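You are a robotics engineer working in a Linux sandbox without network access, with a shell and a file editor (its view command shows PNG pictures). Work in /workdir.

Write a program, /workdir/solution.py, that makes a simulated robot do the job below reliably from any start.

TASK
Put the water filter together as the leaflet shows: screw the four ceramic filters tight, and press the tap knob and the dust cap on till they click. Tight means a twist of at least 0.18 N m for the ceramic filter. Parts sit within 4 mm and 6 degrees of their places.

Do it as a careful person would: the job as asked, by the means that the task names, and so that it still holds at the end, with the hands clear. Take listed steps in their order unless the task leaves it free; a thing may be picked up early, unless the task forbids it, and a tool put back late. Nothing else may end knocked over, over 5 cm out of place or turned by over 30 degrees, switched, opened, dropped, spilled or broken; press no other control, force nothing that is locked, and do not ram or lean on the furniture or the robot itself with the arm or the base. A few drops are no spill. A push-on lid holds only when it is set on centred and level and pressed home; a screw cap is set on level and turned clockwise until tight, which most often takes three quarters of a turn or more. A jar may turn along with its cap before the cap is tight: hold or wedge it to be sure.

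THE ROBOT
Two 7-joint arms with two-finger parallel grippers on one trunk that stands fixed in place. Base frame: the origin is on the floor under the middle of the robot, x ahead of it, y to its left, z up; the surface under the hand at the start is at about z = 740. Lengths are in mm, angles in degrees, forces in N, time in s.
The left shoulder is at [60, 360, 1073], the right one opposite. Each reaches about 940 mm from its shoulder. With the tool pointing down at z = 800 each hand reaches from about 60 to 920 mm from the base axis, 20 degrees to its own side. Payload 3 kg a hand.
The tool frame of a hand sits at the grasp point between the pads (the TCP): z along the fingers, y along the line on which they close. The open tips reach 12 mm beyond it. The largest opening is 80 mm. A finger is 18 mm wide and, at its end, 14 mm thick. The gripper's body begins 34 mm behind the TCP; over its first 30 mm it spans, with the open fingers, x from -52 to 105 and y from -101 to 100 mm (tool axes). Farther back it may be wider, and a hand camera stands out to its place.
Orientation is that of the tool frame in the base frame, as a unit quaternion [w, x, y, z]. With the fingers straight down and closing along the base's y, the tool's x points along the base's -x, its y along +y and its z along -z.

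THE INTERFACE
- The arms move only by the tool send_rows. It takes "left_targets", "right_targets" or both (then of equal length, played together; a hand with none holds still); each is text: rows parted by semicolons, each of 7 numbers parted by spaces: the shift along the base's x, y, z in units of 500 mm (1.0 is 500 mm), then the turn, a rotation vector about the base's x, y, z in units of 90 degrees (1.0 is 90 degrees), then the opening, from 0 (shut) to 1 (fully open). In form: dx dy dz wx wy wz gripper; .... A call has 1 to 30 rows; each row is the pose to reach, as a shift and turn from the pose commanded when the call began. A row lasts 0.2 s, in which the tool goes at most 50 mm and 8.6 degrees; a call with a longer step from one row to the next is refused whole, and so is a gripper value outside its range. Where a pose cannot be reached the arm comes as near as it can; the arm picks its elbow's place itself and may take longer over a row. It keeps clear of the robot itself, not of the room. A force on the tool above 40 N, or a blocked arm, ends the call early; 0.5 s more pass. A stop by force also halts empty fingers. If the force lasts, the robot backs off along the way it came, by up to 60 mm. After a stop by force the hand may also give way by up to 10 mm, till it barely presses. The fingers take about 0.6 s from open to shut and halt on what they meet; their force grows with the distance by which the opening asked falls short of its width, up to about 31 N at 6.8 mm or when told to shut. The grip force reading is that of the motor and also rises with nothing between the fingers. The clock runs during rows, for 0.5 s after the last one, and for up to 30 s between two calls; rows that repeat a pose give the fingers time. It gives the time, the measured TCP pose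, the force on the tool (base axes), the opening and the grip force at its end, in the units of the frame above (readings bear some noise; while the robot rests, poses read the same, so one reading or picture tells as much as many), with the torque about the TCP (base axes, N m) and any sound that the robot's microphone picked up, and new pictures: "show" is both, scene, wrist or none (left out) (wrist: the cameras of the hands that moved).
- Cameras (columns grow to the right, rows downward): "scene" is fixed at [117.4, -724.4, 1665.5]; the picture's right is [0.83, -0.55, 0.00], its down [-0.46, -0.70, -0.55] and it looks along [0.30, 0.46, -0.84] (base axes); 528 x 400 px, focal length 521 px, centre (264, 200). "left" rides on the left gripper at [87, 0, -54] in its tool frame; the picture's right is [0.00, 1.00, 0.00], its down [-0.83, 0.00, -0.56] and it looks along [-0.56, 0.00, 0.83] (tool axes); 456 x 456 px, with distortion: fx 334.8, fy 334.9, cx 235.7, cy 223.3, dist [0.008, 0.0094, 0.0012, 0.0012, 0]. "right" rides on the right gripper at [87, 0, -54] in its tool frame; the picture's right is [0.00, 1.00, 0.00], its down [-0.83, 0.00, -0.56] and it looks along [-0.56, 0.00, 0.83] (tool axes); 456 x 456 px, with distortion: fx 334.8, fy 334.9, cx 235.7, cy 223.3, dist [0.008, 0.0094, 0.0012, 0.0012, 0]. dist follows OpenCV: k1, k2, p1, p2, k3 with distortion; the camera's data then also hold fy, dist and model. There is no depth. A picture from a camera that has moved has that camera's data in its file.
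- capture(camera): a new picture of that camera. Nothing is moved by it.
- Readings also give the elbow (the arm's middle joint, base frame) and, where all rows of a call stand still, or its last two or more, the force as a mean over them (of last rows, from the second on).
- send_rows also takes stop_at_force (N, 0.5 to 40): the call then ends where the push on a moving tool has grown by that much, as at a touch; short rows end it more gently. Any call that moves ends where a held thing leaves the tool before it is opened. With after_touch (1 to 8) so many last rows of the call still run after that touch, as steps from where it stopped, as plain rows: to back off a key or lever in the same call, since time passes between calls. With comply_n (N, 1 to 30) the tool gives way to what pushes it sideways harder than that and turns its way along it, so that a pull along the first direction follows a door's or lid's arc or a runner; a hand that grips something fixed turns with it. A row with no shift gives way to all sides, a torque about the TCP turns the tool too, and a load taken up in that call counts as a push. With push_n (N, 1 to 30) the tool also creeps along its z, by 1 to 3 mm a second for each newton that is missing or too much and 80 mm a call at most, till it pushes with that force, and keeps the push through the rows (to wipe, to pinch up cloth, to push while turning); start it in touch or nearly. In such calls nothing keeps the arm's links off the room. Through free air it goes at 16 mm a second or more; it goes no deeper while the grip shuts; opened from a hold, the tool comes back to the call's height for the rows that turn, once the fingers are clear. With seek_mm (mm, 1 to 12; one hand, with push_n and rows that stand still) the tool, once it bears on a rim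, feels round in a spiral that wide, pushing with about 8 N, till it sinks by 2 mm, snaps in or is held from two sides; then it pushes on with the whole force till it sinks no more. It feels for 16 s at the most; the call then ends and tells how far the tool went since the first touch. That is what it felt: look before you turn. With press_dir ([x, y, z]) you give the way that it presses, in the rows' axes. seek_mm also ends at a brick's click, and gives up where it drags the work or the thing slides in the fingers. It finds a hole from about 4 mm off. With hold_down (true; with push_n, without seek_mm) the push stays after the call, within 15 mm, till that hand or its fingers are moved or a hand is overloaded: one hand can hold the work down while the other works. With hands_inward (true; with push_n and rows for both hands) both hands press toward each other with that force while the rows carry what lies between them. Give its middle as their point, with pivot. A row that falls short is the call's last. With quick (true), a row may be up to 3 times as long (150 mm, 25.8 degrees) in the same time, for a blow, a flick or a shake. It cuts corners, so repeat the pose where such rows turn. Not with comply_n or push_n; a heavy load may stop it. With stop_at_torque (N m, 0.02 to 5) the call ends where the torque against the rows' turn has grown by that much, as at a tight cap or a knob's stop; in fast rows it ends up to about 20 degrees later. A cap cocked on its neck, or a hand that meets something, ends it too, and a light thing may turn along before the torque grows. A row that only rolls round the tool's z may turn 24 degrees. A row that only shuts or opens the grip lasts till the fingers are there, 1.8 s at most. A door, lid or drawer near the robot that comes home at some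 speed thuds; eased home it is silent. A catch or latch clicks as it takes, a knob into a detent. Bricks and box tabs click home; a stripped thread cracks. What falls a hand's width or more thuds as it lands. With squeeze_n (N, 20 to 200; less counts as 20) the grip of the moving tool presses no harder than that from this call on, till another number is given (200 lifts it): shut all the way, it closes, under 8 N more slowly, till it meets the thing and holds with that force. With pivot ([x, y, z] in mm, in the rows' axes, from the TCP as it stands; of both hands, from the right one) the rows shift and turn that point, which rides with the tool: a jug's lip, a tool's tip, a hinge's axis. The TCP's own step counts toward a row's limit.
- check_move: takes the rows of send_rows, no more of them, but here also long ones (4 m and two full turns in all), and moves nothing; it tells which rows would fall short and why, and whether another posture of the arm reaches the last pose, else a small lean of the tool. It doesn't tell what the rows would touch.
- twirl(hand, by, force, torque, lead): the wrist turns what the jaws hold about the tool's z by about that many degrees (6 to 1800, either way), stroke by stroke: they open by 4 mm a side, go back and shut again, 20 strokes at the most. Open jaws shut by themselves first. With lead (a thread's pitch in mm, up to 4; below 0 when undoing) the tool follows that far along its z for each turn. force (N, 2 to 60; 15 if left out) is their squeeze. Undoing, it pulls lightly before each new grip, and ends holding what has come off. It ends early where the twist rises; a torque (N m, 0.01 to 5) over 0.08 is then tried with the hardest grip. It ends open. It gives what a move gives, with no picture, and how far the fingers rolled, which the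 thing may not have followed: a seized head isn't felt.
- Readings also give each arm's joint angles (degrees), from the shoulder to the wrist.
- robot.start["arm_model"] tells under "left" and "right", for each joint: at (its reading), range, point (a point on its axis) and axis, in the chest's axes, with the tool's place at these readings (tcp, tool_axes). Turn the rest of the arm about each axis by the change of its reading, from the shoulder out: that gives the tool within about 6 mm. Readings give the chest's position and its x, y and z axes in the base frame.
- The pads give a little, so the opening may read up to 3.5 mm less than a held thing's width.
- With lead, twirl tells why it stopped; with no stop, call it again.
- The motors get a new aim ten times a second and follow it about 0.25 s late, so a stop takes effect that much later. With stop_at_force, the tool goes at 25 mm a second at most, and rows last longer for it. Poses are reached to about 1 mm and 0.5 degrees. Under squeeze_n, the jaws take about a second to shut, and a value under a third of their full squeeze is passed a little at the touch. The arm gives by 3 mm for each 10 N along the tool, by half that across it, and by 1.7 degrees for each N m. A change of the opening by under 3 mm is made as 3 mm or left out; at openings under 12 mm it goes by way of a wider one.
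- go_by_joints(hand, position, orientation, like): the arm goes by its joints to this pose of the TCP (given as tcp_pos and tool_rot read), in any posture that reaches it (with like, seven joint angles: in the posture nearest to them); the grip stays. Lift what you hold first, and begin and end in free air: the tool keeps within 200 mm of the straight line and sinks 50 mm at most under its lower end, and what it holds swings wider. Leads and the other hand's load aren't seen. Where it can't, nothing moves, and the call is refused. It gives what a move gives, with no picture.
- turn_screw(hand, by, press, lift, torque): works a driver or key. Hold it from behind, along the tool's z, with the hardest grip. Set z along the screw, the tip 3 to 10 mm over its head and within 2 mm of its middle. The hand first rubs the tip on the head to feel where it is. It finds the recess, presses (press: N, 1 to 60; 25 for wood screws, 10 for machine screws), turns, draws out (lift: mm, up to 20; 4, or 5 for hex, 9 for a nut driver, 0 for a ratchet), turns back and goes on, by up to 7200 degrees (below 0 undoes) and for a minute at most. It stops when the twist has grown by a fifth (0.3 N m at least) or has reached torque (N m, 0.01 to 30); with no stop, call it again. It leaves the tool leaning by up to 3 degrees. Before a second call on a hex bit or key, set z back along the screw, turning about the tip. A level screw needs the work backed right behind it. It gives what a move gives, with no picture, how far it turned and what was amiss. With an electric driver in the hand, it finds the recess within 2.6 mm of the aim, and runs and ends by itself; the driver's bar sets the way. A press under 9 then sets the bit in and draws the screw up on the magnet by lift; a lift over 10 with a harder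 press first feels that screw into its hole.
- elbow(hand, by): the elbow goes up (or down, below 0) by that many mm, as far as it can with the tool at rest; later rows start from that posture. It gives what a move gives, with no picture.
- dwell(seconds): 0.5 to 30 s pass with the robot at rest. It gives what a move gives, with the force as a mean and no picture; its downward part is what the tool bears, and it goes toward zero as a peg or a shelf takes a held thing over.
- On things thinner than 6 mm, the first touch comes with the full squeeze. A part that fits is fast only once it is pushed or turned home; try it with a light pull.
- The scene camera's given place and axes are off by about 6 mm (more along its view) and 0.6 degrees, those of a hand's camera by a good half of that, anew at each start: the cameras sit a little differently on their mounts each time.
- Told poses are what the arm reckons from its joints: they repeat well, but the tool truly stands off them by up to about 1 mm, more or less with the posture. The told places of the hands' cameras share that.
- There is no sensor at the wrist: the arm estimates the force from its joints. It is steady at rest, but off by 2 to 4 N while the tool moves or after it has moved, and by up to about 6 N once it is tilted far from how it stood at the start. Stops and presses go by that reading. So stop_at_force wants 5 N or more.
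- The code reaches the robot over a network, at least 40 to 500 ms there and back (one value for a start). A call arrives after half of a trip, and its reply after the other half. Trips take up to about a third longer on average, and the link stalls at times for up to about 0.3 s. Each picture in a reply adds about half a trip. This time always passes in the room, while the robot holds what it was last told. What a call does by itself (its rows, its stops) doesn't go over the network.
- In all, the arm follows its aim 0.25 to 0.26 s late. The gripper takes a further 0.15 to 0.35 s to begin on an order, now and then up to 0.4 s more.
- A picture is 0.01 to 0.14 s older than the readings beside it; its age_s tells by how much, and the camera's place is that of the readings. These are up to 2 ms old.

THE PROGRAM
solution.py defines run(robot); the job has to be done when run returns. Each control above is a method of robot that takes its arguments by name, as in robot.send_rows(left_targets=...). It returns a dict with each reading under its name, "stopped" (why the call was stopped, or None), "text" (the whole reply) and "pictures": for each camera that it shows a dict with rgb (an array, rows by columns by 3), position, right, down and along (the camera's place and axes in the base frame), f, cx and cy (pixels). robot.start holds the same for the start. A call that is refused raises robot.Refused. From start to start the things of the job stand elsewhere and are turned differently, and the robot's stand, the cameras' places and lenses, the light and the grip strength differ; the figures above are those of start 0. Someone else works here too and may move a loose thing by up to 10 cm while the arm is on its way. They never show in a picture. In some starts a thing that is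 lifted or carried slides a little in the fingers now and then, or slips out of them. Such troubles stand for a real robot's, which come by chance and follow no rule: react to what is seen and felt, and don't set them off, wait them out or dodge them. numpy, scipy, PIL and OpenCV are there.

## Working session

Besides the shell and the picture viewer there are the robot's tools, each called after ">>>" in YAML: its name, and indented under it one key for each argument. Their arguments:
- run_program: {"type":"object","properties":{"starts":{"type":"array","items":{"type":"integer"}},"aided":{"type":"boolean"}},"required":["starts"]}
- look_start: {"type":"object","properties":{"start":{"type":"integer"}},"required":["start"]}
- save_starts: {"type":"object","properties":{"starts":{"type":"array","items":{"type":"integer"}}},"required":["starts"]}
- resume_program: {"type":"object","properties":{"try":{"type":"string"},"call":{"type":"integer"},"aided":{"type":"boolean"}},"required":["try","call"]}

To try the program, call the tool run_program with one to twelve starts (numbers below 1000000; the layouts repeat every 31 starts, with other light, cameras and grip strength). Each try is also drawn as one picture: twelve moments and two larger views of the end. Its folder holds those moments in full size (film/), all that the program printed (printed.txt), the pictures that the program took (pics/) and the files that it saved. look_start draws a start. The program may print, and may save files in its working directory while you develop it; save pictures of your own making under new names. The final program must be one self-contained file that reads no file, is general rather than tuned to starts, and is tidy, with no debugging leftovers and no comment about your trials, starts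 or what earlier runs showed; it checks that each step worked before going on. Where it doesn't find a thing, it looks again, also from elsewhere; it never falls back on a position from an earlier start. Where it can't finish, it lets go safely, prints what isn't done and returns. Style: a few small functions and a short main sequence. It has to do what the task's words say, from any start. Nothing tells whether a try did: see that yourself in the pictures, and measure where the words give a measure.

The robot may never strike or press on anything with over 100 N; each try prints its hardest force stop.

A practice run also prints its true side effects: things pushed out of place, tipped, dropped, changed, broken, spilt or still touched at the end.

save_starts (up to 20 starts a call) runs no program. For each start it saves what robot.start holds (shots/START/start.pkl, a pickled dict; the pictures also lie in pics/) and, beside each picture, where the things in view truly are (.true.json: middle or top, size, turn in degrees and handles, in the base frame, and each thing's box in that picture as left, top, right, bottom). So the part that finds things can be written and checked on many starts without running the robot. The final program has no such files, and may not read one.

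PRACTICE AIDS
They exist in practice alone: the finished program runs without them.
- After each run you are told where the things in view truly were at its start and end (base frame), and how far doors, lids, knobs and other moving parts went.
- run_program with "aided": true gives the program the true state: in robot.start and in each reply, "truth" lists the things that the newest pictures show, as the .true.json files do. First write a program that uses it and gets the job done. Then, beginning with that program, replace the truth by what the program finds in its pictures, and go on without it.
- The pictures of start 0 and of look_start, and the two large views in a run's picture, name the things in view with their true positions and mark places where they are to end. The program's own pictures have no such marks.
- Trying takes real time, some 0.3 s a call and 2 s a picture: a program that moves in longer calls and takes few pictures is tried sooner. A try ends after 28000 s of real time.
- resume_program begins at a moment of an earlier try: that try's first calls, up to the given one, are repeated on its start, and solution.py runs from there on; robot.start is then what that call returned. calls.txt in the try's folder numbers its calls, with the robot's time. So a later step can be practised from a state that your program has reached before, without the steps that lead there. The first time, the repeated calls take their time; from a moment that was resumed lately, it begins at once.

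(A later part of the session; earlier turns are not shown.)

```bash
cd /workdir; cat src/e_scene.py src/f_hand.py src/g_survey.py
```

```text
# ---------------------------------------------------------------- the scene

COUNTS = {"plate": 1, "lid": 1, "clear": 1, "filter": 4, "black": 1, "beige": 1, "cap": 1, "cup": 1, "plug": 1, "knob": 1, "washer": 4}
FLOORS = {"tank": 50, "plate": 11, "lid": 11}
LEAFLET_WIDTH = 420


def gaps(balls, things):
    """The distance of each sphere (x, y, z, radius) from the nearest of the things."""
    found = np.full(balls.shape[:-1], 99.0)
    for thing in things:
        found = np.minimum(found, thing.distance(balls[..., :3]) - balls[..., 3])
    return found


def grid(step, low=(180, -750), high=(950, 750)):
    return np.stack(np.meshgrid(*[np.arange(a, b, step) for a, b in zip(low, high)], indexing="ij"), -1).astype(float)


def find_mat(views):
    """The green mat, as a block."""
    places = np.insert(grid(3), 2, MAT, axis=2)
    green = sum(view.colours[-1][view.cells(places)] * view.free[view.cells(places)] for view in views)
    seen = sum(view.free[view.cells(places)] for view in views)
    labels, count = ndimage.label(ndimage.binary_opening(green > 0.45 * seen, iterations=2))
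    large = np.bincount(labels.ravel())[labels] * (labels > 0) > 500
    if not large.any():
        raise Trouble("the mat was not found")
    middle, size, yaw = cv2.minAreaRect(np.float32(places[large, :2]))
    return Block(pose([*middle, TABLE], turn(Z, yaw)), [size[0] / 2 + 1, size[1] / 2 + 1, MAT - TABLE])


def feature_points(views):
    """Points in space where features that match between two views meet."""
    sift, matcher, found = cv2.SIFT_create(contrastThreshold=0.02), cv2.BFMatcher(), []
    features = [sift.detectAndCompute(np.uint8(view.image.mean(2).clip(0, 255)), view.free) for view in views]
    for (a, (keys_a, marks_a)), (b, (keys_b, marks_b)) in itertools.combinations(zip(views, features), 2):
        if min(len(keys_a), len(keys_b)) < 2:
            continue
        pairs = [(keys_a[best.queryIdx].pt, keys_b[best.trainIdx].pt)
                 for best, second in matcher.knnMatch(marks_a, marks_b, k=2) if best.distance < 0.8 * second.distance]
        pixels = np.reshape(pairs, (-1, 2, 2))
        ray_a, ray_b, base = a.rays(pixels[:, 0]), b.rays(pixels[:, 1]), b.eye - a.eye
        normal = np.cross(ray_a, ray_b)
        length = (np.cross(base, ray_b) * normal).sum(1) / ((normal ** 2).sum(1) + 1e-9)
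        good = (np.abs(unit(normal) @ base) < 3) & (np.linalg.norm(normal, axis=1) > 0.15) & (length > 80) & (length < 900)
        found.extend(a.eye + (length[:, None] * ray_a)[good])
    return np.reshape(found, (-1, 3))


def find_leaflet(views, mat):
    """The leaflet's leaning board with the room behind it, as a list of at most one block."""
    points = feature_points(views)
    points = points[(points[:, 2] > MAT + 10) & (mat.distance(points * [1, 1, 0] + TABLE * Z) > 10)]
    best, chance = points[:0], np.random.default_rng(0)
    for _ in range(1500 * (len(points) > 20)):
        a, b, c = points[chance.choice(len(points), 3, replace=False)]
        normal = unit(np.cross(b - a, c - a))
        near = np.abs((points - a) @ normal) < 4
        if 0.2 < abs(normal[2]) < 0.75 and near.sum() > len(best):
            best = points[near]
    if len(best) < 20:
        return []
    normal = np.linalg.svd(best - best.mean(0), full_matrices=False)[2][2]
    normal *= np.sign(normal[2])
    sideways = unit(np.cross(Z, normal))
    frame = pose(best.mean(0), np.c_[sideways, np.cross(normal, sideways), normal])
    across, foot = carry(inverse(frame), best)[:, 0], (TABLE - frame[2, 3]) / frame[2, 1]
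    across = across[np.sort(np.abs(across[:, None] - across), axis=1)[:, 3] < 40]
    half = max(np.ptp(across) / 2 + 20, LEAFLET_WIDTH + 10 - np.ptp(across) / 2)
    return [Block(frame @ pose([(across.min() + across.max()) / 2, foot + 140, -98]), [half, 180, 100])]


def attitudes(kind):
    """The ways in which a part of this kind may rest."""
    upright = [turn(Z, yaw) for yaw in {"tank": range(0, 360, 20), "plate": range(0, 90, 15)}.get(kind, [0])]
    lying = [turn(Z, yaw) @ turn(Y, 90) for yaw in range(0, 360, 15)]
    return upright + lying * (kind in ("knob", "black", "beige", "filter", "plug"))


def resting(kind, rotation, place):
    """The pose of a part that rests with its middle above that place."""
    shape = SHAPES[kind]
    return pose([*(place - rotation @ Z * shape.height / 2)[:2], place[2] - shape.lowest(rotation)], rotation)


class Scene:
    """What is known of the table: the mat, the leaflet, the stack that is built so far and the loose parts."""

    def __init__(self):
        self.mat, self.stack, self.loose = Block(pose([550, 0, TABLE]), [1, 1, 1]), [], []
        self.mishaps, self.flaws = 0, []
        self.fixtures = [Block(pose([600, 0, TABLE]), [400, 800, 200])]  # all the room that is not yet seen

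    @property
    def ground(self):
        return [self.mat, Block(pose([600, 0, TABLE - 50]), [2000, 2000, 50])]

    def things(self, *without):
        return [thing for thing in self.fixtures + self.stack + self.loose if thing not in without]

    def floor(self, places):
        """The points under these places (x, y) on which something would come to rest."""
        points = np.insert(places, 2, MAT - 1, axis=1)
        points[:, 2] = np.where(self.mat.distance(points) < 0, MAT, TABLE)
        for part in self.stack:
            if part.kind in FLOORS:
                points[np.linalg.norm(places - part.middle[:2], axis=1) < 72, 2] = part.T[2, 3] + FLOORS[part.kind]
        return points

    def guesses(self, kind, views, count):
        """The best rough matches for a part of this kind."""
        shape, found, best = SHAPES[kind], [], []
        places = self.floor(grid(4 if shape.radius < 50 else 6).reshape(-1, 2))
        places = places[np.all(np.abs(places - self.mat.T[:3, 3]) < np.abs(self.mat.T[:3, :3]) @ self.mat.half + (110, 260, 999), axis=1)]
        middles = places + Z * min(shape.radius, shape.height / 2)
        seen = np.array([view.sees(middles, self.things()) for view in views])
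        likely = sum(shown * view.hints(shape, middles) for view, shown in zip(views, seen)) > 0.6 * seen.sum(0)
        places, seen = places[likely], seen[:, likely]
        tiles = np.unique(places // (160, 160, 40), axis=0, return_inverse=True)[1]
        for tile in np.unique(tiles):
            inside = tiles == tile
            middle = places[inside].mean(0)
            useful = np.argsort(-seen[:, inside].mean(1) * [1 + unit(view.eye - middle)[2] for view in views])[:4]
            for rotation in attitudes(kind):
                grades = rough_grades(Part(kind, resting(kind, rotation, middle)), places[inside] - middle,
                                      [views[i] for i in useful], seen[useful][:, inside])
                found += [(grades[i], places[inside][i], rotation) for i in np.argsort(-grades)[:12] if grades[i] > 0.07]
        for _, place, rotation in sorted(found, key=lambda guess: -guess[0]):
            part = Part(kind, resting(kind, rotation, place))
            if len(best) < count and all(np.linalg.norm(part.middle - other.middle) > 25 or part.axis @ other.axis < 0 for other in best):
                best.append(part)
        return best

    def settle(self, part, views, snap=True):
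        """Fits a roughly known part to the views, most likely lying or standing flat. Gives its grade.
        With snap, it is then set right down on the floor."""
        floor = self.floor(np.r_[[part.middle], part.middle + 1.2 * (carry(part.T, part.shape.skin) - part.middle)][:, :2])
        level = np.sign(part.axis[2]) * Z if abs(part.axis[2]) > 0.7 else unit(part.axis * [1, 1, 0])
        flat = resting(part.kind, aligning(part.axis, level) @ part.T[:3, :3], floor[0])
        uneven, slope = np.ptp(floor[:, 2]) > 0, 7 if max(part.shape.radius, part.shape.height) > 50 else 22
        score = refine(part, views, self.things(part), pose(part.middle), flat, [4, 4, 0.4 if snap else 1, 0.1, 0.1, 8],
                       [4, 4, 4, slope, slope, 8], 10 if uneven else 3)
        sunk = floor[:, 2].min() - part.T[2, 3] - part.shape.lowest(part.T[:3, :3])
        if snap and -3 < sunk < 5:
            part.T = moved(part.T, sunk * Z)
        return score

    def showing(self, part, views):
        """The nearest of the views that show most of the part."""
        points = some(30, carry(part.T, part.shape.skin + 2 * part.shape.normals))[0]
        shown = [view for view in views if view.sees(points, self.things(part)).mean() > 0.6]
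        return sorted(shown, key=lambda view: np.linalg.norm(view.eye - part.middle))[:4]

    def search(self, kind, views, count, hunches=()):
        """Up to so many parts of this kind that the views show and that are not yet known, the best first."""
        graded, found = [], []
        for part in self.guesses(kind, views, 2 * count + 3) + [part for part in hunches if part.kind == kind]:
            if near := self.showing(part, views):
                graded.append((self.settle(part, near), part))
        self.log = sorted(graded, key=lambda entry: -entry[0])
        for score, part in sorted(graded, key=lambda entry: -entry[0]):
            skin = carry(part.T, part.shape.skin)
            if score > (0.2 if kind == "tank" else 0.33) and all((thing.distance(skin) < -2).mean() < 0.05 for thing in self.things() + found):
                found.append(part)
        return found[:count]

    def move_stack(self, part, T):
        """Moves the whole stack so that this part of it has the pose T."""
        change = T @ inverse(part.T)
        for member in self.stack:
            member.T = change @ member.T

    def locate(self, base, views, *held):
        """Measures where the stack stands, by one of its parts and those on top of it. Tells whether they were seen."""
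        members = [part for part in self.stack[self.stack.index(base):] if part.shape.clear == base.shape.clear]
        seen = Part(base.kind, base.T, joined(members))
        score = track(seen, views, self.things(*members) + list(held), base.T, 12, 14 * (base.kind in ("tank", "plate")))
        log("base", base.kind, score, difference(base.T, seen.T).round(1))
        if score > 0.25:
            self.move_stack(base, seen.T)
        return score > 0.25

    def find_tank(self, views):
        """Looks for the tank anywhere in the views; what is built on it goes with it."""
        known, self.stack = self.stack, []
        found = self.search("tank", views, 1)
        self.stack = known or found
        if not found:
            raise Trouble("the tank was not found")
        self.move_stack(self.stack[0], pose([*found[0].T[:2, 3], MAT], turn(Z, heading(found[0].T[:, 0]))))

    def update(self, views, hunches=()):
        """Forgets the loose parts that the views don't bear out, and looks in them for all that are missing."""
        base = [part for part in self.stack if part.kind in FLOORS][-1]
        if (near := self.showing(base, views)) and not self.locate(base, near):
            self.find_tank(views)
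        for part in self.loose[:]:
            if (near := self.showing(part, views)) and self.settle(part, near) < 0.35:
                self.loose.remove(part)
        for kind, count in COUNTS.items():
            if missing := count - sum(part.kind == kind for part in self.stack + self.loose):
                self.loose += self.search(kind, views, missing, hunches)


SWEEP = 250


def crowding(room, least, easy):
    """A cost that is nothing for more room than easy and endless for less than least."""
    return np.where(room < least, np.inf, 6 * (np.maximum(easy - room, 0) / (easy - least)) ** 2)


class Arm:
    """One arm with its hand and camera. While it holds a part, grasp is that part's pose in the tool frame
    and width its size between the fingers.
    The offset brings the TCP's readings into line with the places told for the camera."""

    def __init__(self, robot, side, scene):
        self.robot, self.side, self.scene, self.sign = robot, side, scene, 1 if side == "left" else -1
        self.linkage, self.camera, self.asked = Linkage(robot.start, side), Camera(robot.start["pictures"][side]), 80
        self.berth = pose([330, 560 * self.sign, 1220], turn(Z, 30 * self.sign) @ DOWN)
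        self.columns = [Block(pose(self.linkage.points[1] * (1, mirror, 1) - 170 * Z), [0, 0, 170], margin)
                        for mirror, margin in ((1, 80), (-1, 148))]  # the two arms stand on these
        self.other, self.held, self.grasp, self.barred = None, None, None, []
        self.width, self.clicked, self.offset, self.chance = 0, False, np.zeros(3), np.random.default_rng(0)
        self.note(robot.start)

    def note(self, reply):
        side = self.side
        self.tool = pose(reply[side + "_tcp_pos"] + self.offset, Rotation.from_quat(np.roll(reply[side + "_tool_rot"], -1)).as_matrix())
        self.q, self.opening = np.array(reply[side + "_joint angles"]), reply[side + "_opening"]
        self.push = reply[side + "_contact_force"][2]
        self.clicked |= bool(re.search("heard:.*(snap|click)", reply["text"]))
        if self.held:
            self.held.T = self.tool @ self.grasp
            if "left the tool" in (reply["stopped"] or ""):
                part, self.held = self.held, None
                raise Trouble(f"the {part.kind} slipped")
        return reply

    def call(self, control, **arguments):
        try:
            return self.note(getattr(self.robot, control)(**arguments))
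        except self.robot.Refused as refusal:
            raise Refusal(f"the {self.side} arm refused: {refusal}") from None

    def rows(self, changes, **options):
        text = ";".join(" ".join(f"{value:.5f}" for value in (*change / np.repeat([500, 90], 3), self.asked / 80)) for change in changes)
        return self.call("send_rows", **{self.side + "_targets": text}, **options)

    def slide(self, goal, step=25, **options):
        """Moves the tool straight to the goal, by at most step in each row."""
        change = difference(self.tool, goal)
        count = min(int(max(np.linalg.norm(change[:3]) / step, np.linalg.norm(change[3:]) / 6)) + 1, 30)
        return self.rows(np.outer(np.arange(1, count + 1) / count, change), **options)

    def grip(self, opening, **options):
        self.asked = opening
        return self.rows(np.zeros((3, 6)), **options)

    @property
    def gripping(self):
        return self.opening > self.asked + 0.5

    def ease(self):
        """Takes most of a lasting downward push off."""
        if self.push > 8:
            self.rows([np.r_[0.25 * self.push * Z, 0, 0, 0]])

    def roll(self, degrees, step, **options):
        """Turns the tool clockwise as seen from above."""
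        return self.rows(np.outer(np.linspace(0, degrees, int(abs(degrees) / step) + 2)[1:], [0, 0, 0, 0, 0, -1]), **options)

    @property
    def leeway(self):
        """How far the wrist may still turn clockwise, out of its whole SWEEP."""
        return SWEEP / 2 + self.sign * (self.q[6] - (self.linkage.low[6] + self.linkage.high[6]) / 2)

    def carrying(self, target, height):
        """The tool's pose with the held part that high above the target."""
        return pose(height * Z) @ target @ inverse(self.grasp)

    def view(self):
        picture = self.robot.capture(camera=self.side)["pictures"][self.side]
        change = carry(camera_pose(picture), TCP) - self.tool[:3, 3]
        self.offset, self.tool = self.offset + change, moved(self.tool, change)
        return View(picture, self.camera, self.tool, self.opening)

    def load(self):
        """Spheres in the tool frame that cover the hand and what it holds."""
        skin = carry(self.grasp, some(150, self.held.shape.skin)[0]) if self.held else np.zeros((0, 3))
        return np.r_[hand_spheres(self.opening), np.insert(skin, 3, 2, axis=1)]

    def bulk(self, q):
        """For each posture, spheres that roughly cover the forearm and the hand."""
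        return np.concatenate([self.linkage.spheres(q), placed(self.linkage.forward(q)[0], np.array([[0, 0, -60, 115]]))], axis=1)

    def own_gaps(self, q):
        """For each posture, about how far the arm keeps from the columns and from the other arm."""
        own, other = self.bulk(q), self.other.bulk(self.other.q[None])[0]
        apart = np.linalg.norm(own[:, :, None, :3] - other[:, :3], axis=3) - own[:, :, None, 3] - other[:, 3]
        return np.minimum(apart.min((1, 2)), gaps(own[:, :-1], self.columns).min(1))

    def rate(self, goals, starts, costs):
        """Adds to the costs of tool poses that of the best posture in which the arm slides there from the
        starts. Gives these costs and the postures at the starts."""
        totals, chosen = np.full(len(goals), np.inf), np.zeros((len(goals), 7))
        for batch in np.array_split(np.argsort(costs), len(costs) // 80 + 1):
            batch = batch[costs[batch] < totals.min() + 1]
            if not len(batch):
                break
            postures, strain = self.linkage.postures(goals[batch])
            index, variant = np.nonzero(np.isfinite(strain))
            if not len(index):
                continue
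            q, strain, index = postures[index, variant], strain[index, variant], batch[index]
            q_start, reached = self.linkage.solve(starts[index], q)
            room = gaps(self.linkage.spheres(q), self.scene.things() + self.scene.ground + self.columns).min(1)
            total = (costs[index] + np.maximum(strain, self.linkage.strain(q_start)) + np.where(reached, 0, np.inf)
                     + crowding(room, 5, 40) + np.abs(q - self.q).sum(1) / 400 + 2 * self.scene.mishaps * self.chance.random(len(q))
                     + sum(30 * (np.abs(q_start - barred).max(1) < 20) for barred in self.barred))
            for i in np.argsort(-total):
                totals[index[i]], chosen[index[i]] = total[i], q_start[i]
        return totals, chosen

    def route_cost(self, route):
        """Grows with the length of a way through these postures, the more where it runs low or near things."""
        q = np.concatenate([np.linspace(a, b, int(np.abs(b - a).max() / 2) + 2) for a, b in zip(route, route[1:])])
        balls = np.concatenate([placed(self.linkage.forward(q)[0], self.load()), self.linkage.spheres(q)], axis=1)
        room = gaps(balls, self.scene.things() + self.scene.ground).min(1)
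        if room.min() < min(8, room[0] - 1, room[-1] - 1):
            return np.inf
        room = np.minimum(room, self.own_gaps(q) + 10)
        steps = np.diff(balls[:, :, :3], axis=0)
        low = np.maximum(MAT + 130 - balls[1:, :, 2].min(1), 0) / 20
        return (np.linalg.norm(steps, axis=2).max(1) * (1 + (np.maximum(50 - room[1:], 0) / 12) ** 2)
                + np.linalg.norm(steps[:, :, :2], axis=2).max(1) * low).sum() + 60 * len(route)

    def routes(self, q, scatter):
        """Ways to the posture q: straight, or raised at the start, the middle and the end, scattered by so many degrees."""
        ends = np.repeat([self.q, (self.q + q) / 2, q], 4, axis=0)
        raised = self.linkage.forward(ends)[0]
        raised[:, 2, 3] += np.tile([40, 110, 200, 320], 3)
        starts, middles, finishes = self.linkage.solve(raised, ends + scatter * self.chance.normal(size=ends.shape))[0].reshape(3, 4, 7)
        routes = [[self.q, *a, *b, q] for a in ([], *starts[:, None]) for b in ([], *finishes[:, None])]
        return routes + [[self.q, a, middle, b, q] for a, b in zip(starts, finishes) for middle in middles[1:]]

    def travel(self, goal, q):
        """Takes the tool to the goal, in about that posture, over whatever is in the way."""
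        for attempt in range(6):
            routes = self.routes(q, 6 * attempt)
            costs = [self.route_cost(route) * (1 + attempt * self.chance.random()) for route in routes]
            if np.isfinite(min(costs)):
                with contextlib.suppress(Refusal):
                    return self.follow(routes[np.argmin(costs)], goal)
        self.barred.append(q)
        raise Trouble(f"the {self.side} arm finds no free way")

    def follow(self, route, goal):
        stops = np.concatenate([np.linspace(a, b, int(np.abs(b - a).max() / 60) + 2)[1:] for a, b in zip(route, route[1:])])
        for tool, posture in zip([*self.linkage.forward(stops)[0][:-1], goal], stops):
            reply = self.call("go_by_joints", hand=self.side, position=(tool[:3, 3] - self.offset).tolist(), like=posture.tolist(),
                              orientation=np.roll(Rotation.from_matrix(tool[:3, :3]).as_quat(), 1).tolist())
            if reply["stopped"]:
                raise Trouble(f"the {self.side} arm was stopped: {reply['stopped']}")

    def go_near(self, goals, costs):
        """Travels to the cheapest of the tool poses that is in free air. Gives its index."""
        room = gaps(placed(goals, self.load()), self.scene.things() + self.scene.ground + self.columns).min(1)
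        costs, postures = self.rate(goals, goals, costs + crowding(room, 15, 50))
        if not np.isfinite(costs.min()):
            raise Trouble(f"the {self.side} arm cannot get there")
        self.travel(goals[costs.argmin()], postures[costs.argmin()])
        return costs.argmin()

    def look_at(self, point, distance, azimuth=0, elevation=70):
        """A view of the point from about that distance, looking along about that direction."""
        changes = np.array(list(itertools.product((0, 40, 100), (0, -15, 15, -35, 35, -60, 60), (0, -10, 10, -20, -30))))
        goals = []
        for far, aside, down in changes + (distance, azimuth, elevation):
            looking, hand = turn(Z, aside) @ turn(Y, down) @ X, turn(Z, aside) @ turn(Y, down - 56) @ DOWN
            goals.append(pose(point - far * looking - hand @ [87, 0, -54], hand))
        self.go_near(np.array(goals), np.abs(changes) @ [0.04, 0.08, 0.15])
        return self.view()

    @property
    def parked(self):
        return np.linalg.norm(self.tool[:3, 3] - self.berth[:3, 3]) < 20

    def park(self):
        """Goes out of the other arm's way."""
        if not self.parked:
            self.go_near(self.berth[None], np.zeros(1))

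# ---------------------------------------------------------------- finding things

ASIDE = (0, 25, -25, 45, -45, 10, -10, 35)  # each new attempt at a step looks from another direction


def look_round(arm, aims):
    """The views that the arm gets of the aims, each (point, distance, azimuth, elevation)."""
    arm.other.park()
    views = []
    for aim in aims:
        try:
            views.append(arm.look_at(*aim))
        except Trouble as trouble:
            print("One view is left out:", trouble)
    return views


def sweep(arms):
    """Views of the whole mat and its surroundings."""
    middle, aside, views = arms[0].scene.mat.T[:3, 3], ASIDE[arms[0].scene.mishaps], []
    for arm in arms:
        views += look_round(arm, [(middle + (x, y * arm.sign, 0), 400, azimuth * arm.sign + aside, elevation) for x, y, azimuth, elevation in
                                  ((0, 460, 0, 80), (110, 400, 10, 55), (-20, 270, 0, 85), (110, 220, -15, 55), (0, 50, 0, 80))])
    return views


def calibrate(arm, tank):
    """Finds the tilt of the arm's camera from views all round the tank. Gives these views."""
    aside = ASIDE[arm.scene.mishaps] - 35 * arm.sign
    views = look_round(arm, [(tank.middle + 20 * Z, 250, azimuth + aside, elevation)
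                             for azimuth, elevation in ((-80, 66), (0, 50), (80, 66), (0, 85))])
    if len(views) < 3:
        raise Trouble(f"the {arm.side} hand cannot look round the tank")
    for windows, tilting in (((12, 8, 5), False), ((8, 5, 4, 3, 2, 2, 1.5), True)):
        fit(tank, tank.T, [5, 5, 0.3, 0.1, 0.1, 5], views, (), windows, calibrate=tilting)
    log("calibration", arm.side, agreement(tank, views), (arm.camera.pads - PADS).round(2), arm.camera.tilt.round(2))
    if agreement(tank, views) < 0.4:
        raise Trouble(f"the {arm.side} camera could not be calibrated on the tank")
    return views


def survey(arms):
    """Finds the mat, the leaflet, the tank and the loose parts."""
    scene, aside = arms[0].scene, ASIDE[arms[0].scene.mishaps]
    views = [view for arm in arms for view in look_round(arm, [([540, 260 * arm.sign, MAT], 540, aside, 75)])]
    scene.mat = find_mat(views)
    views += sweep(arms[::-1])
    for arm in arms:
        arm.camera.find_pads([view for view in views if view.camera is arm.camera])
    scene.fixtures = find_leaflet(views, scene.mat)
    scene.find_tank(views)
    views += [view for arm in arms for view in calibrate(arm, scene.stack[0])]
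    scene.mat = find_mat(views)
    scene.fixtures = find_leaflet(views, scene.mat) or scene.fixtures
    scene.update(views)
```

```bash
cd /workdir; cat src/h_moves.py
```

```text
# ---------------------------------------------------------------- planning a pick and a put

# The height on a part's axis at which the fingers take it, and its width there.
FROM_TOP = {"black": (73, 18), "beige": (73, 18), "plate": (31, 13.8), "washer": (13, 29.8), "filter": (75, 25.6),
            "clear": (86, 3.1), "lid": (24.8, 54), "cup": (27, 54), "plug": (36.5, 33), "cap": (14.5, 54)}
FROM_SIDE = {"knob": (28, 25.6), "filter": (38, 37.4), "black": (38, 39.8), "beige": (38, 39.8), "plug": (22, 33)}
# For lying parts in tight spots: by one end, or with the fingers turned by 90 degrees, by both ends.
AWKWARD = {"knob": [(17, 34, 90)], "plug": [(17.5, 35, 90)], "filter": [(72, 25.6, 0), (12, 37.6, 0)],
           "black": [(72, 18, 0), (12, 39.8, 0)], "beige": [(72, 18, 0), (12, 39.8, 0)]}
Plan = collections.namedtuple("Plan", "cost arm part way grip width opening look q")
Put = collections.namedtuple("Put", "cost target hover q final")

# A seat lies at an offset from an earlier part. A part hovers over it so high, and is clear of it down to the entry height.
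Seat = collections.namedtuple("Seat", "kind base offset hover entry")
SEATS = [Seat("knob", "tank", (*TAP, 64), 45, 26),
         *[Seat(kind, "tank", (*SOCKETS[kind], 50), 110, 26) for kind in ("beige", "black")],
         Seat("plate", "tank", (0, 0, 133), 45, 14),
         *[Seat("washer", "plate", (*stud, 11), 55, 27) for stud in STUDS],
         *[Seat("filter", "plate", (*stud, 19), 90, 20) for stud in STUDS],
         Seat("clear", "plate", (0, 0, 11), 110, 18),
         Seat("lid", "clear", (0, 0, 91), 45, 14),
         Seat("cup", "lid", (0, 0, 13), 45, 20),
         Seat("plug", "cup", (0, 0, 4), 50, 29),
         Seat("cap", "cup", (0, 0, 27), 45, 20)]


def backed(T, distance):
    return T @ pose([0, 0, -distance])


def spun(T, step):
    """T turned about its own z in steps of so many degrees."""
    return np.array([T @ pose(rotation=turn(Z, yaw)) for yaw in range(0, 360, step)])


def grips(part):
    """Ways to hold the part, each as (the tool's pose in the part's frame, the width between the fingers, a cost)."""
    if part.kind in FROM_TOP and part.axis[2] > 0.6:
        height, width = FROM_TOP[part.kind]
        sides, slants = (-73.3, 73.3) if part.kind == "clear" else (0,), (0,) if part.kind == "filter" else (0, -12, 12, -24, 24, -36, 36)
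        return [(backed(pose([0, y, height - 9], turn(Y, slant) @ DOWN), 9 + back), width, back + abs(slant) / 8)
                for y in sides for slant in slants for back in (0, 2)]
    if part.kind in FROM_SIDE and part.axis[2] > -0.6:
        height, width = FROM_SIDE[part.kind]
        ways = [(height, width, 0, slant, back, 0) for slant in (-72, -64, -56, 48, 56, 64, 72, 90) for back in (0, 4, 7)]
        ways += [(*hold, slant, 2, 4) for hold in [(height, width, 0), *AWKWARD[part.kind]]
                 for slant in ((-90, 90) if hold[2] else (-116, -90, -64, 64, 90, 116))]
        return [(backed(pose([0, 0, height], turn(Y, slant) @ DOWN @ turn(Z, spin)), back), width, back / 4 + cost)
                for height, width, spin, slant, back, cost in ways]
    return []


def hand_costs(arm, goals, opening, part=None, way=(0, 15, 40, 70)):
    """How crowded the open hand is at these tool poses and on its way there along its fingers."""
    balls = np.concatenate([placed(backed(goals, distance), hand_spheres(opening)) for distance in way], axis=1)
    scene, finger = arm.scene, np.tile(np.arange(balls.shape[1] // len(way)) < 2 * len(FINGER), len(way))
    sure = gaps(balls, scene.ground + scene.stack + [part] * bool(part))
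    unsure = gaps(balls, [thing for thing in scene.loose + scene.fixtures if thing is not part] + arm.columns)
    return (crowding(sure[:, finger].min(1), -1, 2.5) / 2 + crowding(unsure[:, finger].min(1), 0.5, 10)
            + crowding(np.minimum(sure, unsure)[:, ~finger].min(1), 3, 20))


def pick_plans(arm, part):
    """For each way to hold the part, the best plan for this arm to take it; the cheapest first."""
    plans, best = [], {}
    rolls = range(0, 360, 15) if part.axis[2] > 0.6 else (0, 180, -12, 12, 168, 192, -24, 24, 156, 204)
    turns = np.array([pose(rotation=turn(Z, heading(part.T[2, :2]) + roll)) for roll in rolls])
    for way, (grip, width, cost) in enumerate(grips(part)):
        goals, openings = part.T @ turns @ grip, np.minimum(width + np.array([22, 14, 8]), 80)
        costs = np.array([hand_costs(arm, goals, opening, part) + extra for opening, extra in zip(openings, (0, 0.5, 2.5))])
        costs += cost + 12 * goals[:, 2, 1] ** 2
        plans += [Plan(total + extra, arm, part, way, tool, width, opening, look, None) for look, extra in ((90, 0), (45, 3))
                  for total, tool, opening in zip(costs.min(0), turns @ grip, openings[costs.argmin(0)]) if np.isfinite(total)]
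    if plans:
        costs, postures = arm.rate(np.array([part.T @ plan.grip for plan in plans]), np.array([backed(part.T @ plan.grip, plan.look) for plan in plans]),
                                   np.array([plan.cost for plan in plans]))
        for i in np.argsort(costs)[:np.isfinite(costs).sum()]:
            best.setdefault(plans[i].way, plans[i]._replace(cost=costs[i], q=postures[i]))
    return list(best.values())


def named(scene, kind):
    return next(part for part in scene.stack if part.kind == kind)


def place_of(scene, seat):
    return named(scene, seat.base).T @ pose(seat.offset)


def free_spots(arm, part):
    """Points on the mat with room for the part around them, each with a cost."""
    scene, places, spots = arm.scene, np.insert(grid(20).reshape(-1, 2), 2, MAT, axis=1), []
    room = gaps(np.insert(places + 5 * Z, 3, part.shape.radius, axis=1), scene.things(part))
    inside = (scene.mat.half[:2] - np.abs(carry(inverse(scene.mat.T), places)[:, :2])).min(1) > part.shape.radius + 25
    costs = np.where(inside, crowding(room, 15, 90) + np.linalg.norm(places[:, :2] - (520, 230 * arm.sign), axis=1) / 150, np.inf)
    while len(spots) < 5 and np.isfinite(costs.min()):
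        spots.append((places[costs.argmin()], costs.min()))
        costs[np.linalg.norm(places - spots[-1][0], axis=1) < 70] = np.inf
    return spots


def destinations(arm, part, grip, seat):
    """Groups of poses that a part held like this could be given: the seat, standing on the mat, or lying on it.
    Each group is (poses, their costs, the height to hover at, whether this is the seat)."""
    if seat and (part.kind != "filter" or angle(grip[:3, 2], -Z) < 8):
        yield spun(place_of(arm.scene, seat), 90 if part.kind == "plate" else 15), 0, seat.hover, True
    spots, lying = free_spots(arm, part), turn(Y, 90) @ turn(Z, -heading(grip[:3, 2]))
    for rotation, detour, possible in ((np.eye(3), 8 * (part.axis[2] > 0.6), part.kind != "knob"), (lying, 14, part.kind in FROM_SIDE)):
        if possible and spots:
            poses = [resting(part.kind, turn(Z, yaw) @ rotation, place) for place, _ in spots for yaw in range(0, 360, 30)]
            yield np.array(poses), np.repeat([cost + detour for _, cost in spots], 12), 50, False


def put_plan(arm, part, grip, width, seat, limit=np.inf):
    """The best place for a part that is held like this, if there is one that costs less than the limit."""
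    best = Put(limit, None, None, None, False)
    for targets, costs, hover, final in destinations(arm, part, grip, seat):
        if np.min(costs) + 1 < best.cost:
            goals = targets @ grip
            costs = costs + np.maximum(hand_costs(arm, pose(1.5 * Z) @ goals, width + 9),
                                       hand_costs(arm, pose(hover / 2 * Z) @ goals, width, way=(0,)))
            costs, postures = arm.rate(goals, pose(hover * Z) @ goals, np.where(costs < best.cost, costs, np.inf))
            if costs.min() < best.cost:
                best = Put(costs.min(), targets[costs.argmin()], hover, postures[costs.argmin()], final)
    return best if best.hover else None


def choose(arms, parts, seat):
    """The plan, if any, to pick one of the parts and bring it nearer to the seat, or just away, at the least cost."""
    least, best = np.inf, None
    for part, arm in sorted(itertools.product(parts, arms), key=lambda pair: -pair[1].sign * pair[0].middle[1] - 2000 * (pair[0].axis[2] > 0.6)):
        for plan in pick_plans(arm, part):
            if plan.cost + 2 < least and (put := put_plan(arm, part, plan.grip, plan.width, seat, least - plan.cost)):
                least, best = plan.cost + put.cost, plan
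        if least < 8 and not arm.scene.mishaps:
            break
    if best: log("plan", best.part.kind, best.part.middle.round(), least, best.cost, best.arm.side, angle(best.grip[:3, 2], -Z), best.q.round())
    return best
```

```bash
cd /workdir; cat src/i_steps.py; cat tmp/dev_head2.py tmp/dev_main.py; cat mk.sh
```

```text
# ---------------------------------------------------------------- the steps

SQUEEZED = {"washer": 26.8, "plug": 21}  # the openings to ask for with the soft parts
WIDE = ("plate", "lid")  # these hide their seat from the hand that holds them
PROUD = {"knob": 3, "cap": 5, "filter": 6}  # how far these stand out till they are pressed or screwed home
PITCH = 2
FEELERS = [np.zeros(3)] * 2 + [radius * turn(Z, yaw) @ X for radius, step in ((1.5, 60), (3, 40)) for yaw in range(0, 360, step)]


def check_grasp(arm, view):
    """Measures how the held part sits between the fingers. Most likely it has at most slid down a little."""
    part, downward = arm.held, arm.tool @ pose(rotation=turn(Y, heading(-arm.tool[2, [2, 0]])))
    squash = inverse(arm.grasp) @ np.diag([1, (arm.opening + 0.8) / arm.width if part.kind in SQUEEZED else 1, 1, 1]) @ arm.grasp
    seen = Part(part.kind, arm.tool @ arm.grasp @ squash)
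    score = refine(seen, [view], arm.scene.things(), downward, seen.T, [0.3, 0.5, 2, 0.3, 0.3, 0.3], [2, 0.7, 6, 2, 10, 1], 8, 0.2)
    log("grasp", part.kind, score, difference(arm.grasp, inverse(arm.tool) @ seen.T @ inverse(squash)).round(1), "opening", arm.opening)
    if score < 0.15 or not arm.gripping:
        raise Trouble(f"the {part.kind} is not in the hand as it should be")
    part.T = seen.T @ inverse(squash)
    arm.grasp = inverse(arm.tool) @ part.T


def locate(arm, base, views):
    if not arm.scene.locate(base, views, *[arm.held] * bool(arm.held)):
        raise Trouble(f"the {base.kind} is not where it was")


def two_views(arm):
    """A view from here and one from farther back."""
    near = arm.view()
    arm.slide(backed(arm.tool, 45))
    return [near, arm.view()]


def preview(plan, seat):
    """Locates the seat with the empty hand, from where it is going to hover."""
    arm = plan.arm
    put = put_plan(arm, plan.part, plan.grip, plan.width, seat)
    if put and put.final:
        arm.grip(80)
        arm.travel(pose(put.hover * Z) @ put.target @ plan.grip, put.q)
        locate(arm, named(arm.scene, seat.base), two_views(arm))


def take(plan):
    """Grips the part, looking at it again on the way."""
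    arm, part, views = plan.arm, plan.part, []
    arm.grip(plan.opening)
    arm.travel(backed(part.T @ plan.grip, plan.look), plan.q)
    for distance, step in ((30, 25), (0, 4)):
        views.append(arm.view())
        before = part.T
        score = arm.scene.settle(part, views, snap=False)
        log("look", part.kind, score, grade(part, views[-1:], arm.scene.things(part)), difference(before, part.T).round(1))
        if score < (0.35 if distance else 0.25) or grade(part, views[-1:], arm.scene.things(part)) < 0.17:
            raise Trouble(f"the {part.kind} is not where it was")
        goal = backed(part.T @ plan.grip, distance)
        arm.slide(goal, step, stop_at_force=10)
        if np.linalg.norm(difference(arm.tool, goal)[:3]) > (3 if part.axis[2] > 0.6 else 8):
            raise Trouble(f"the hand did not get to the {part.kind}")
    miss = carry(inverse(arm.tool), goal[:3, 3]) * (1, 0, 1)
    stopped = arm.grip(SQUEEZED.get(part.kind, 0))["stopped"]
    if stopped and arm.grip(arm.asked)["stopped"] or not arm.gripping:
        raise Trouble(f"the fingers did not get hold of the {part.kind}")
    log("gripped", arm.opening, plan.width, miss.round(1))
    arm.scene.loose.remove(part)
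    arm.held, arm.grasp, arm.width = part, pose(miss) @ inverse(plan.grip), plan.width


def release(arm):
    """Opens the fingers a little and draws them back."""
    arm.held = None
    arm.ease()
    arm.grip(min(max(arm.opening, arm.width) + 9, 80))
    arm.slide(backed(arm.tool, 45), 10, stop_at_force=20)


def set_down(arm, put):
    """Sets the held part on the mat."""
    part = arm.held
    arm.travel(arm.carrying(put.target, put.hover), put.q)
    with contextlib.suppress(Trouble):
        check_grasp(arm, arm.view())
    arm.slide(arm.carrying(put.target, -2), 4, stop_at_force=8)
    log("down", difference(put.target, part.T).round(1))
    release(arm)
    part.T = put.target
    arm.scene.loose.append(part)


def lower(arm, target, deep):
    """Lowers the held part to less than deep above the target, feeling round for the way in where it meets a rim."""
    for shift in FEELERS:
        aim = pose(shift) @ target
        arm.slide(arm.carrying(aim, arm.held.T[2, 3] - aim[2, 3]))
        arm.slide(arm.carrying(aim, -1.5), 2, stop_at_force=10)
        log("down", difference(target, arm.held.T).round(1), arm.push)
        if arm.held.T[2, 3] - target[2, 3] < deep:
            return
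        arm.slide(moved(arm.tool, 4 * Z))
    raise Trouble(f"the {arm.held.kind} does not go into its seat")


def press(arm, forces=(26,)):
    """Presses down, with one force after the other, till there is a click."""
    for force in forces:
        if not arm.clicked:
            arm.slide(moved(arm.tool, -15 * Z), 1, stop_at_force=force)
            arm.ease()
    return arm.clicked


def poke(arm, part):
    """Presses on the middle of the part's top with the lowest edge of the shut fingers till it clicks."""
    top = carry(part.T, part.shape.height * Z)
    edge = arm.tool[:3, :3] @ [np.clip(-90 * arm.tool[2, 0], -8, 8), 0, 12]
    arm.grip(0)
    for height in (20, 2):
        arm.slide(pose(top + height * Z - edge, arm.tool[:3, :3]), 10, stop_at_force=10)
    press(arm, (26, 32, 38))
    arm.slide(moved(arm.tool, 20 * Z))
    return arm.clicked


def regrip(arm, position):
    """Opens the fingers, turns them back as far as the wrist allows and shuts them at that position."""
    arm.ease()
    arm.grip(max(38, arm.opening + 9))
    arm.slide(pose(position, arm.tool[:3, :3]))
    arm.roll(-np.clip(SWEEP - arm.leeway, 1, 270), 22)
    arm.grip(0)


def screw(arm, place):
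    """Screws the held filter tight, stroke by stroke. The push keeps the plate and the tank from turning along."""
    proud = np.clip(arm.held.T[2, 3] - place[2, 3], 0, PROUD["filter"])
    arm.held, middle, snug = None, arm.tool[:2, 3], False
    for stroke in range(24):
        if not stroke or arm.leeway < 30 or arm.opening > 28:
            regrip(arm, [*middle, place[2, 3] + 78.5 + max(proud, 0)])
        if not 22 < arm.opening < 28:
            return False
        start, (sweep, step, twist) = heading(arm.tool[:, 0]), (28, 1.5, 0.35) if snug else (np.clip(arm.leeway, 10, SWEEP), 9, 0.26)
        arm.rows(np.zeros((4, 6)), push_n=14)
        stopped = arm.roll(sweep, step, push_n=14, stop_at_torque=twist)["stopped"]
        proud -= PITCH * ((start - heading(arm.tool[:, 0]) + 30) % 360 - 30) / 360
        log("stroke", proud, arm.tool[:3, 3].round(1), arm.opening, arm.q.round())
        if snug and stopped and proud < 1.5:
            arm.rows(np.zeros((4, 6)), push_n=18)
            arm.roll(5, 1.5, push_n=18)
            return True
        snug = bool(stopped)
    return False


def sits(part, place):
    """Whether the part is in that place, if not yet fast."""
    off = part.T[:3, 3] - place[:3, 3]
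    return np.hypot(*off[:2]) < 3.5 and abs(off[2]) < 3 + PROUD.get(part.kind, 0) and angle(part.axis, Z) < 5


def inspect(arm, part, place):
    """Checks by sight that the part has come to rest in its place."""
    score = refine(part, two_views(arm), arm.scene.things(part), pose(part.middle), place, [1.5, 1.5, 0.3, 0.1, 0.1, 2], [3, 3, 6, 8, 8, 3])
    log("inspect", part.kind, score, difference(place, part.T).round(1))
    return score > 0.25 and sits(part, place)


def insert(arm, seat, put):
    """Brings the held part into its seat. Gives its pose there."""
    part, base = arm.held, named(arm.scene, seat.base)
    relative = inverse(base.T) @ put.target
    arm.travel(arm.carrying(put.target, put.hover), put.q)
    views = []
    for _ in range(2):
        views.append(arm.view())
        check_grasp(arm, views[-1])
        if part.kind not in WIDE:
            locate(arm, base, views)
        arm.slide(arm.carrying(base.T @ relative, seat.entry), 10, stop_at_force=10)
    lower(arm, base.T @ relative, (seat.entry - 6 + PROUD.get(part.kind, 0)) / 2)
    return base.T @ relative


def fasten(arm, place):
    """Makes the held part fast in its place, lets go of it and checks it."""
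    scene, part = arm.scene, arm.held
    fast = part.kind in PROUD and (screw(arm, place) if part.kind == "filter" else press(arm))
    release(arm)
    if not fast and (not inspect(arm, part, place) or part.kind == "filter"):
        scene.loose.append(part)
        raise Trouble(f"the {part.kind} does not sit as it should")
    if not fast and part.kind in PROUD and not poke(arm, part):
        scene.flaws.append(f"the {part.kind} did not click")
    part.T = place
    scene.stack.append(part)
    if part.kind == "filter":
        scene.locate(named(scene, "plate"), two_views(arm))


def mount(arms, seat):
    """Fills the seat, by way of a spot on the mat if the part has to be stood up or gripped anew.
    If the part is hemmed in, its neighbours are set aside first."""
    scene = arms[0].scene
    for _ in range(5):
        parts, place = [part for part in scene.loose if part.kind == seat.kind], place_of(scene, seat)
        neighbours = [other for other in scene.loose if other not in parts and any(other.distance(part.middle) < 110 for part in parts)]
        plan = choose(arms, [part for part in parts if sits(part, place)] or parts, seat) or choose(arms, neighbours, None)
        if not plan:
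            raise Trouble(f"no {seat.kind} can be reached" if parts else f"no {seat.kind} was found")
        arm, goal = plan.arm, seat if plan.part in parts else None
        arm.other.park()
        if goal and seat.kind in WIDE:
            preview(plan, seat)
        take(plan)
        arm.clicked = False
        if goal and seat.kind != "plate" and sits(arm.held, place):
            return fasten(arm, place)
        arm.slide(moved(arm.tool, 45 * Z), 10)
        check_grasp(arm, arm.view())
        put = put_plan(arm, arm.held, inverse(arm.grasp), arm.width, goal)
        if not put:
            raise Trouble(f"there is no place for the {arm.held.kind} as it is held")
        log("put", put.cost, put.final, put.target[:3, 3].round(), put.q.round())
        if put.final:
            return fasten(arm, insert(arm, seat, put))
        set_down(arm, put)
    raise Trouble(f"no grip brings the {seat.kind} to its seat")


def skew(arm):
    """How far the tank, told by its knob, is turned against the plate."""
    scene = arm.scene
    tank, knob = named(scene, "tank"), named(scene, "knob")
    toward = heading(tank.middle - knob.middle) + ASIDE[scene.mishaps]
    views = look_round(arm, [(carry(tank.T, (45, 0, 130)), 280, toward + aside, 66) for aside in (-70, 70)])
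    if len(views) < 2:
        raise Trouble("the hand cannot look round the tap")
    locate(arm, named(scene, "plate"), views)
    seen = Part("knob", knob.T)
    score = track(seen, views, scene.things(knob), tank.T, 0, 20)
    log("skew", score, difference(knob.T, seen.T).round(1))
    if score < 0.3:
        raise Trouble("the knob is not seen on the tap")
    return difference(knob.T, seen.T)[5]


def square(arms):
    """Screwing turns the plate a little on the tank. Two fingers between the filters' heads turn it back."""
    arm = min(arms, key=lambda arm: arm.parked)
    plate, play = named(arm.scene, "plate"), 14.5  # the fingers turn so far before they meet the heads
    arm.grip(59)
    for _ in range(3):
        if abs(degrees := skew(arm)) < 2:
            return
        goals = spun(plate.T @ pose(97 * Z, DOWN), 90)
        goal = goals[arm.go_near(backed(goals, 40), np.zeros(4))]
        arm.slide(goal, 5, stop_at_force=10)
        arm.roll(-degrees - np.copysign(play, degrees), 1.5, stop_at_force=15)
        arm.scene.move_stack(plate, plate.T @ pose(rotation=turn(Z, degrees)))
        arm.roll(np.copysign(play, degrees), 5)
        arm.slide(backed(arm.tool, 40))
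    arm.scene.flaws += ["the plate is not square on the tank"] * int(abs(skew(arm)) > 4)


# ---------------------------------------------------------------- getting over trouble

def let_go(arm):
    """Sets down what the hand still holds, or else draws it back."""
    part, arm.held = arm.held, None
    arm.grip(arm.asked)
    if not (part and arm.gripping):
        return release(arm)
    arm.held = part
    arm.slide(moved(arm.tool, 45 * Z), 10, stop_at_force=20)
    put = put_plan(arm, part, inverse(arm.grasp), arm.width, None)
    if not put:
        raise Trouble(f"the {part.kind} cannot be set down")
    set_down(arm, put)


def recover(arms, seat):
    """Empties the hands and looks again: first round the place of the trouble, then all over the table."""
    scene, hunches = arms[0].scene, [Part(seat.kind, place_of(arms[0].scene, seat))]
    for arm in [arm for arm in arms if not arm.parked]:
        spot = scene.floor(arm.tool[None, :2, 3])[0]
        let_go(arm)
        looker = max(arms, key=lambda arm: arm.sign * spot[1])
        aims = [(spot, 330, ASIDE[scene.mishaps] + azimuth, elevation) for azimuth, elevation in ((-60, 62), (0, 82), (60, 62))]
        scene.update(look_round(looker, aims), hunches)
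    if scene.mishaps > 2 or all(part.kind != seat.kind for part in scene.loose):
        scene.update(sweep(arms), hunches)


def persist(arms, step, *arguments):
    """Tries a step several times."""
    scene = arms[0].scene
    for scene.mishaps in range(len(ASIDE)):
        try:
            if scene.mishaps and arguments:
                recover(arms, *arguments)
            return step(arms, *arguments)
        except Trouble as trouble:
            print("Trouble:", trouble)
            log("TROUBLE", trouble)
    raise Trouble("too much trouble with one step")


def run(robot):
    scene = Scene()
    arms = Arm(robot, "right", scene), Arm(robot, "left", scene)
    arms[0].other, arms[1].other = arms[1], arms[0]
    try:
        persist(arms, survey)
        for seat in SEATS:
            if seat.kind == "clear":
                try:
                    persist(arms, square)
                except Trouble:
                    scene.flaws.append("the plate could not be checked for being square")
            persist(arms, mount, seat)
    except Trouble as trouble:
        scene.flaws.append(f"{trouble}; not mounted: " + ", ".join(seat.kind for seat in SEATS[max(len(scene.stack) - 1, 0):]))
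    for arm in sorted(arms, key=lambda arm: arm.parked):
        try:
            if arm.held or not arm.parked:
                let_go(arm)
            arm.park()
        except Trouble as trouble:
            scene.flaws.append(str(trouble))
    print("Not done: " + "; ".join(scene.flaws) if scene.flaws else "The water filter is put together.")


import pickle,time,os,hashlib,glob
LOG=open('log.txt','w');T00=time.process_time();W00=time.time()
def log(*a):
    print('%4d'%(time.process_time()-T00),*[round(float(x),2) if isinstance(x,(float,np.floating)) else x for x in a],file=LOG,flush=True)
np.set_printoptions(suppress=True,linewidth=170)
SHOTS=[];TRUTH=[];CALLS=[0];ARMS=[]
def snapshot(robot):
    s=ARMS[0].scene
    return dict(mat=(s.mat.T,s.mat.half),leaf=[(b.T,b.half) for b in s.fixtures],stack=[(p.kind,p.T) for p in s.stack],loose=[(p.kind,p.T) for p in s.loose],
        arms={a.side:dict(pads=a.camera.pads,tilt=a.camera.tilt,gains=a.camera.gains,asked=a.asked,held=a.held and (a.held.kind,a.held.T),grasp=a.grasp) for a in ARMS},
        start={k:v for k,v in robot.start.items() if k in('arm_model','chest position','chest axes')},calls=CALLS[0])
def restore(d,arms):
    s=arms[0].scene;s.mat=Block(*d['mat']);s.fixtures=[Block(*b) for b in d['leaf']];s.stack=[Part(*p) for p in d['stack']];s.loose=[Part(*p) for p in d['loose']]
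    for a in arms:
        e=d['arms'][a.side];a.camera.pads,a.camera.tilt,a.camera.gains,a.asked,a.grasp=e['pads'],e['tilt'],e['gains'],e['asked'],e['grasp'];a.held=e['held'] and Part(*e['held'])
def checkpoint(robot,name):
    pickle.dump(snapshot(robot),open('state_%d.pkl'%CALLS[0],'wb'));log('==',name,'wall',int(time.time()-W00),'call',CALLS[0])
def hook(robot):
    capture,oldview=robot.capture,Arm.view;got=[0]
    class Proxy:
        def __getattr__(s,k): return getattr(robot,k)
        def capture(s,**a): got[0]=capture(**a);return got[0]
    def view(self):
        self.robot=Proxy();v=oldview(self);c=got[0];p=c['pictures'][self.side];CALLS[0]+=1
        if 'truth' in c: TRUTH[:]=c['truth']
        pickle.dump(dict(side=self.side,pic=p,tool=self.tool,q=self.q,opening=self.opening,gains=self.camera.gains,pads=self.camera.pads,tilt=self.camera.tilt,truth=c.get('truth'),snap=snapshot(robot),
             held=self.held and (self.held.kind,self.tool@self.grasp),parts=[(t.kind,t.T) for t in (self.scene.stack+self.scene.loose if self.scene else [])]),open('v%03d.pkl'%len(SHOTS),'wb'))
        SHOTS.append(0);LOG.write('v%d'%(len(SHOTS)-1))
        return v
    Arm.view=view
    oldcheck=check_grasp
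    def check(arm,view):
        oldcheck(arm,view)
        t=[t for t in TRUTH if np.linalg.norm(t['centre']-arm.held.middle)<15]
        if t: log('     truth-est',(t[0]['centre']-arm.held.middle).round(1),'tilt',t[0]['tilt'],round(angle(arm.held.axis,Z)))
    globals()['check_grasp']=check
    old=Arm.call
    def call(self,control,**a):
        try: r=old(self,control,**a)
        except Trouble as e:
            log('  REFUSED',control,self.q.round().tolist(),'->',np.round(a.get('like',0)).tolist(),np.round(a.get('position',0)).tolist(),e);raise
        CALLS[0]+=1
        snd=[l for l in r['text'].split('\n') if l.startswith('heard')]
        if r['stopped'] or snd or control not in('send_rows','go_by_joints'): log('  call',CALLS[0],control,{k:v for k,v in a.items() if 'targets' not in k and k not in('position','like','orientation')},'|',(r['stopped'] or '')[:95],snd,r[self.side+'_contact_force'],self.tool[:3,3].round(1))
        self.last=r
        return r
    Arm.call=call

# dev wrappers
_survey,_mount,_run=survey,mount,run
def survey(arms):
    robot=arms[0].robot;scene=arms[0].scene;ARMS[:]=arms
    key='/workdir/tmp/cache3_'+hashlib.md5(np.round(robot.start['pictures']['right']['position']+robot.start['pictures']['left']['position'],1).tobytes()).hexdigest()[:8]+'.pkl'
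    if RESUME: restore(RESUME[0],arms);SEATS[:]=SEATS[len(scene.stack)-1:]
    elif USE_CACHE and os.path.exists(key): restore(pickle.load(open(key,'rb')),arms)
    else:
        _survey(arms);pickle.dump(snapshot(robot),open(key,'wb'))
    log([(p.kind,*p.middle.round().astype(int).tolist()) for p in scene.stack+scene.loose])
    log('leaflet',[carry(b.T,box_corners((-b.half[0],b.half[0]),(-140,),(100,))).round().tolist() for b in scene.fixtures])
def mount(arms,seat):
    checkpoint(arms[0].robot,seat[:3]);_mount(arms,seat)
    if TRUTH and seat.kind in('clear','cap'):
        two_views([a for a in arms if not a.parked][0])
        log('truth',[(t['name'][-9:],*np.round(t['centre']).astype(int).tolist(),int(t['yaw']),t['tilt']) for t in TRUTH if (t['centre'][2]>810 and 'washer' not in t['name'])])
RESUME=[];USE_CACHE=True
def run(robot):
    if robot.start['time_s']>0:
        d=pickle.load(open(open('/workdir/tmp/resume.txt').read().strip(),'rb'));d=d.get('snap',d);CALLS[0]=d['calls'];RESUME.append(d)
        robot.start={**robot.start,**d['start'],'pictures':pickle.load(open('/workdir/shots/0/start.pkl','rb'))['pictures']}
    hook(robot);_run(robot);log('end',CALLS[0])
#!/bin/sh
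cd /workdir && cat src/[a-z]_*.py tmp/dev_head2.py tmp/dev_main.py "$@" > solution.py
```

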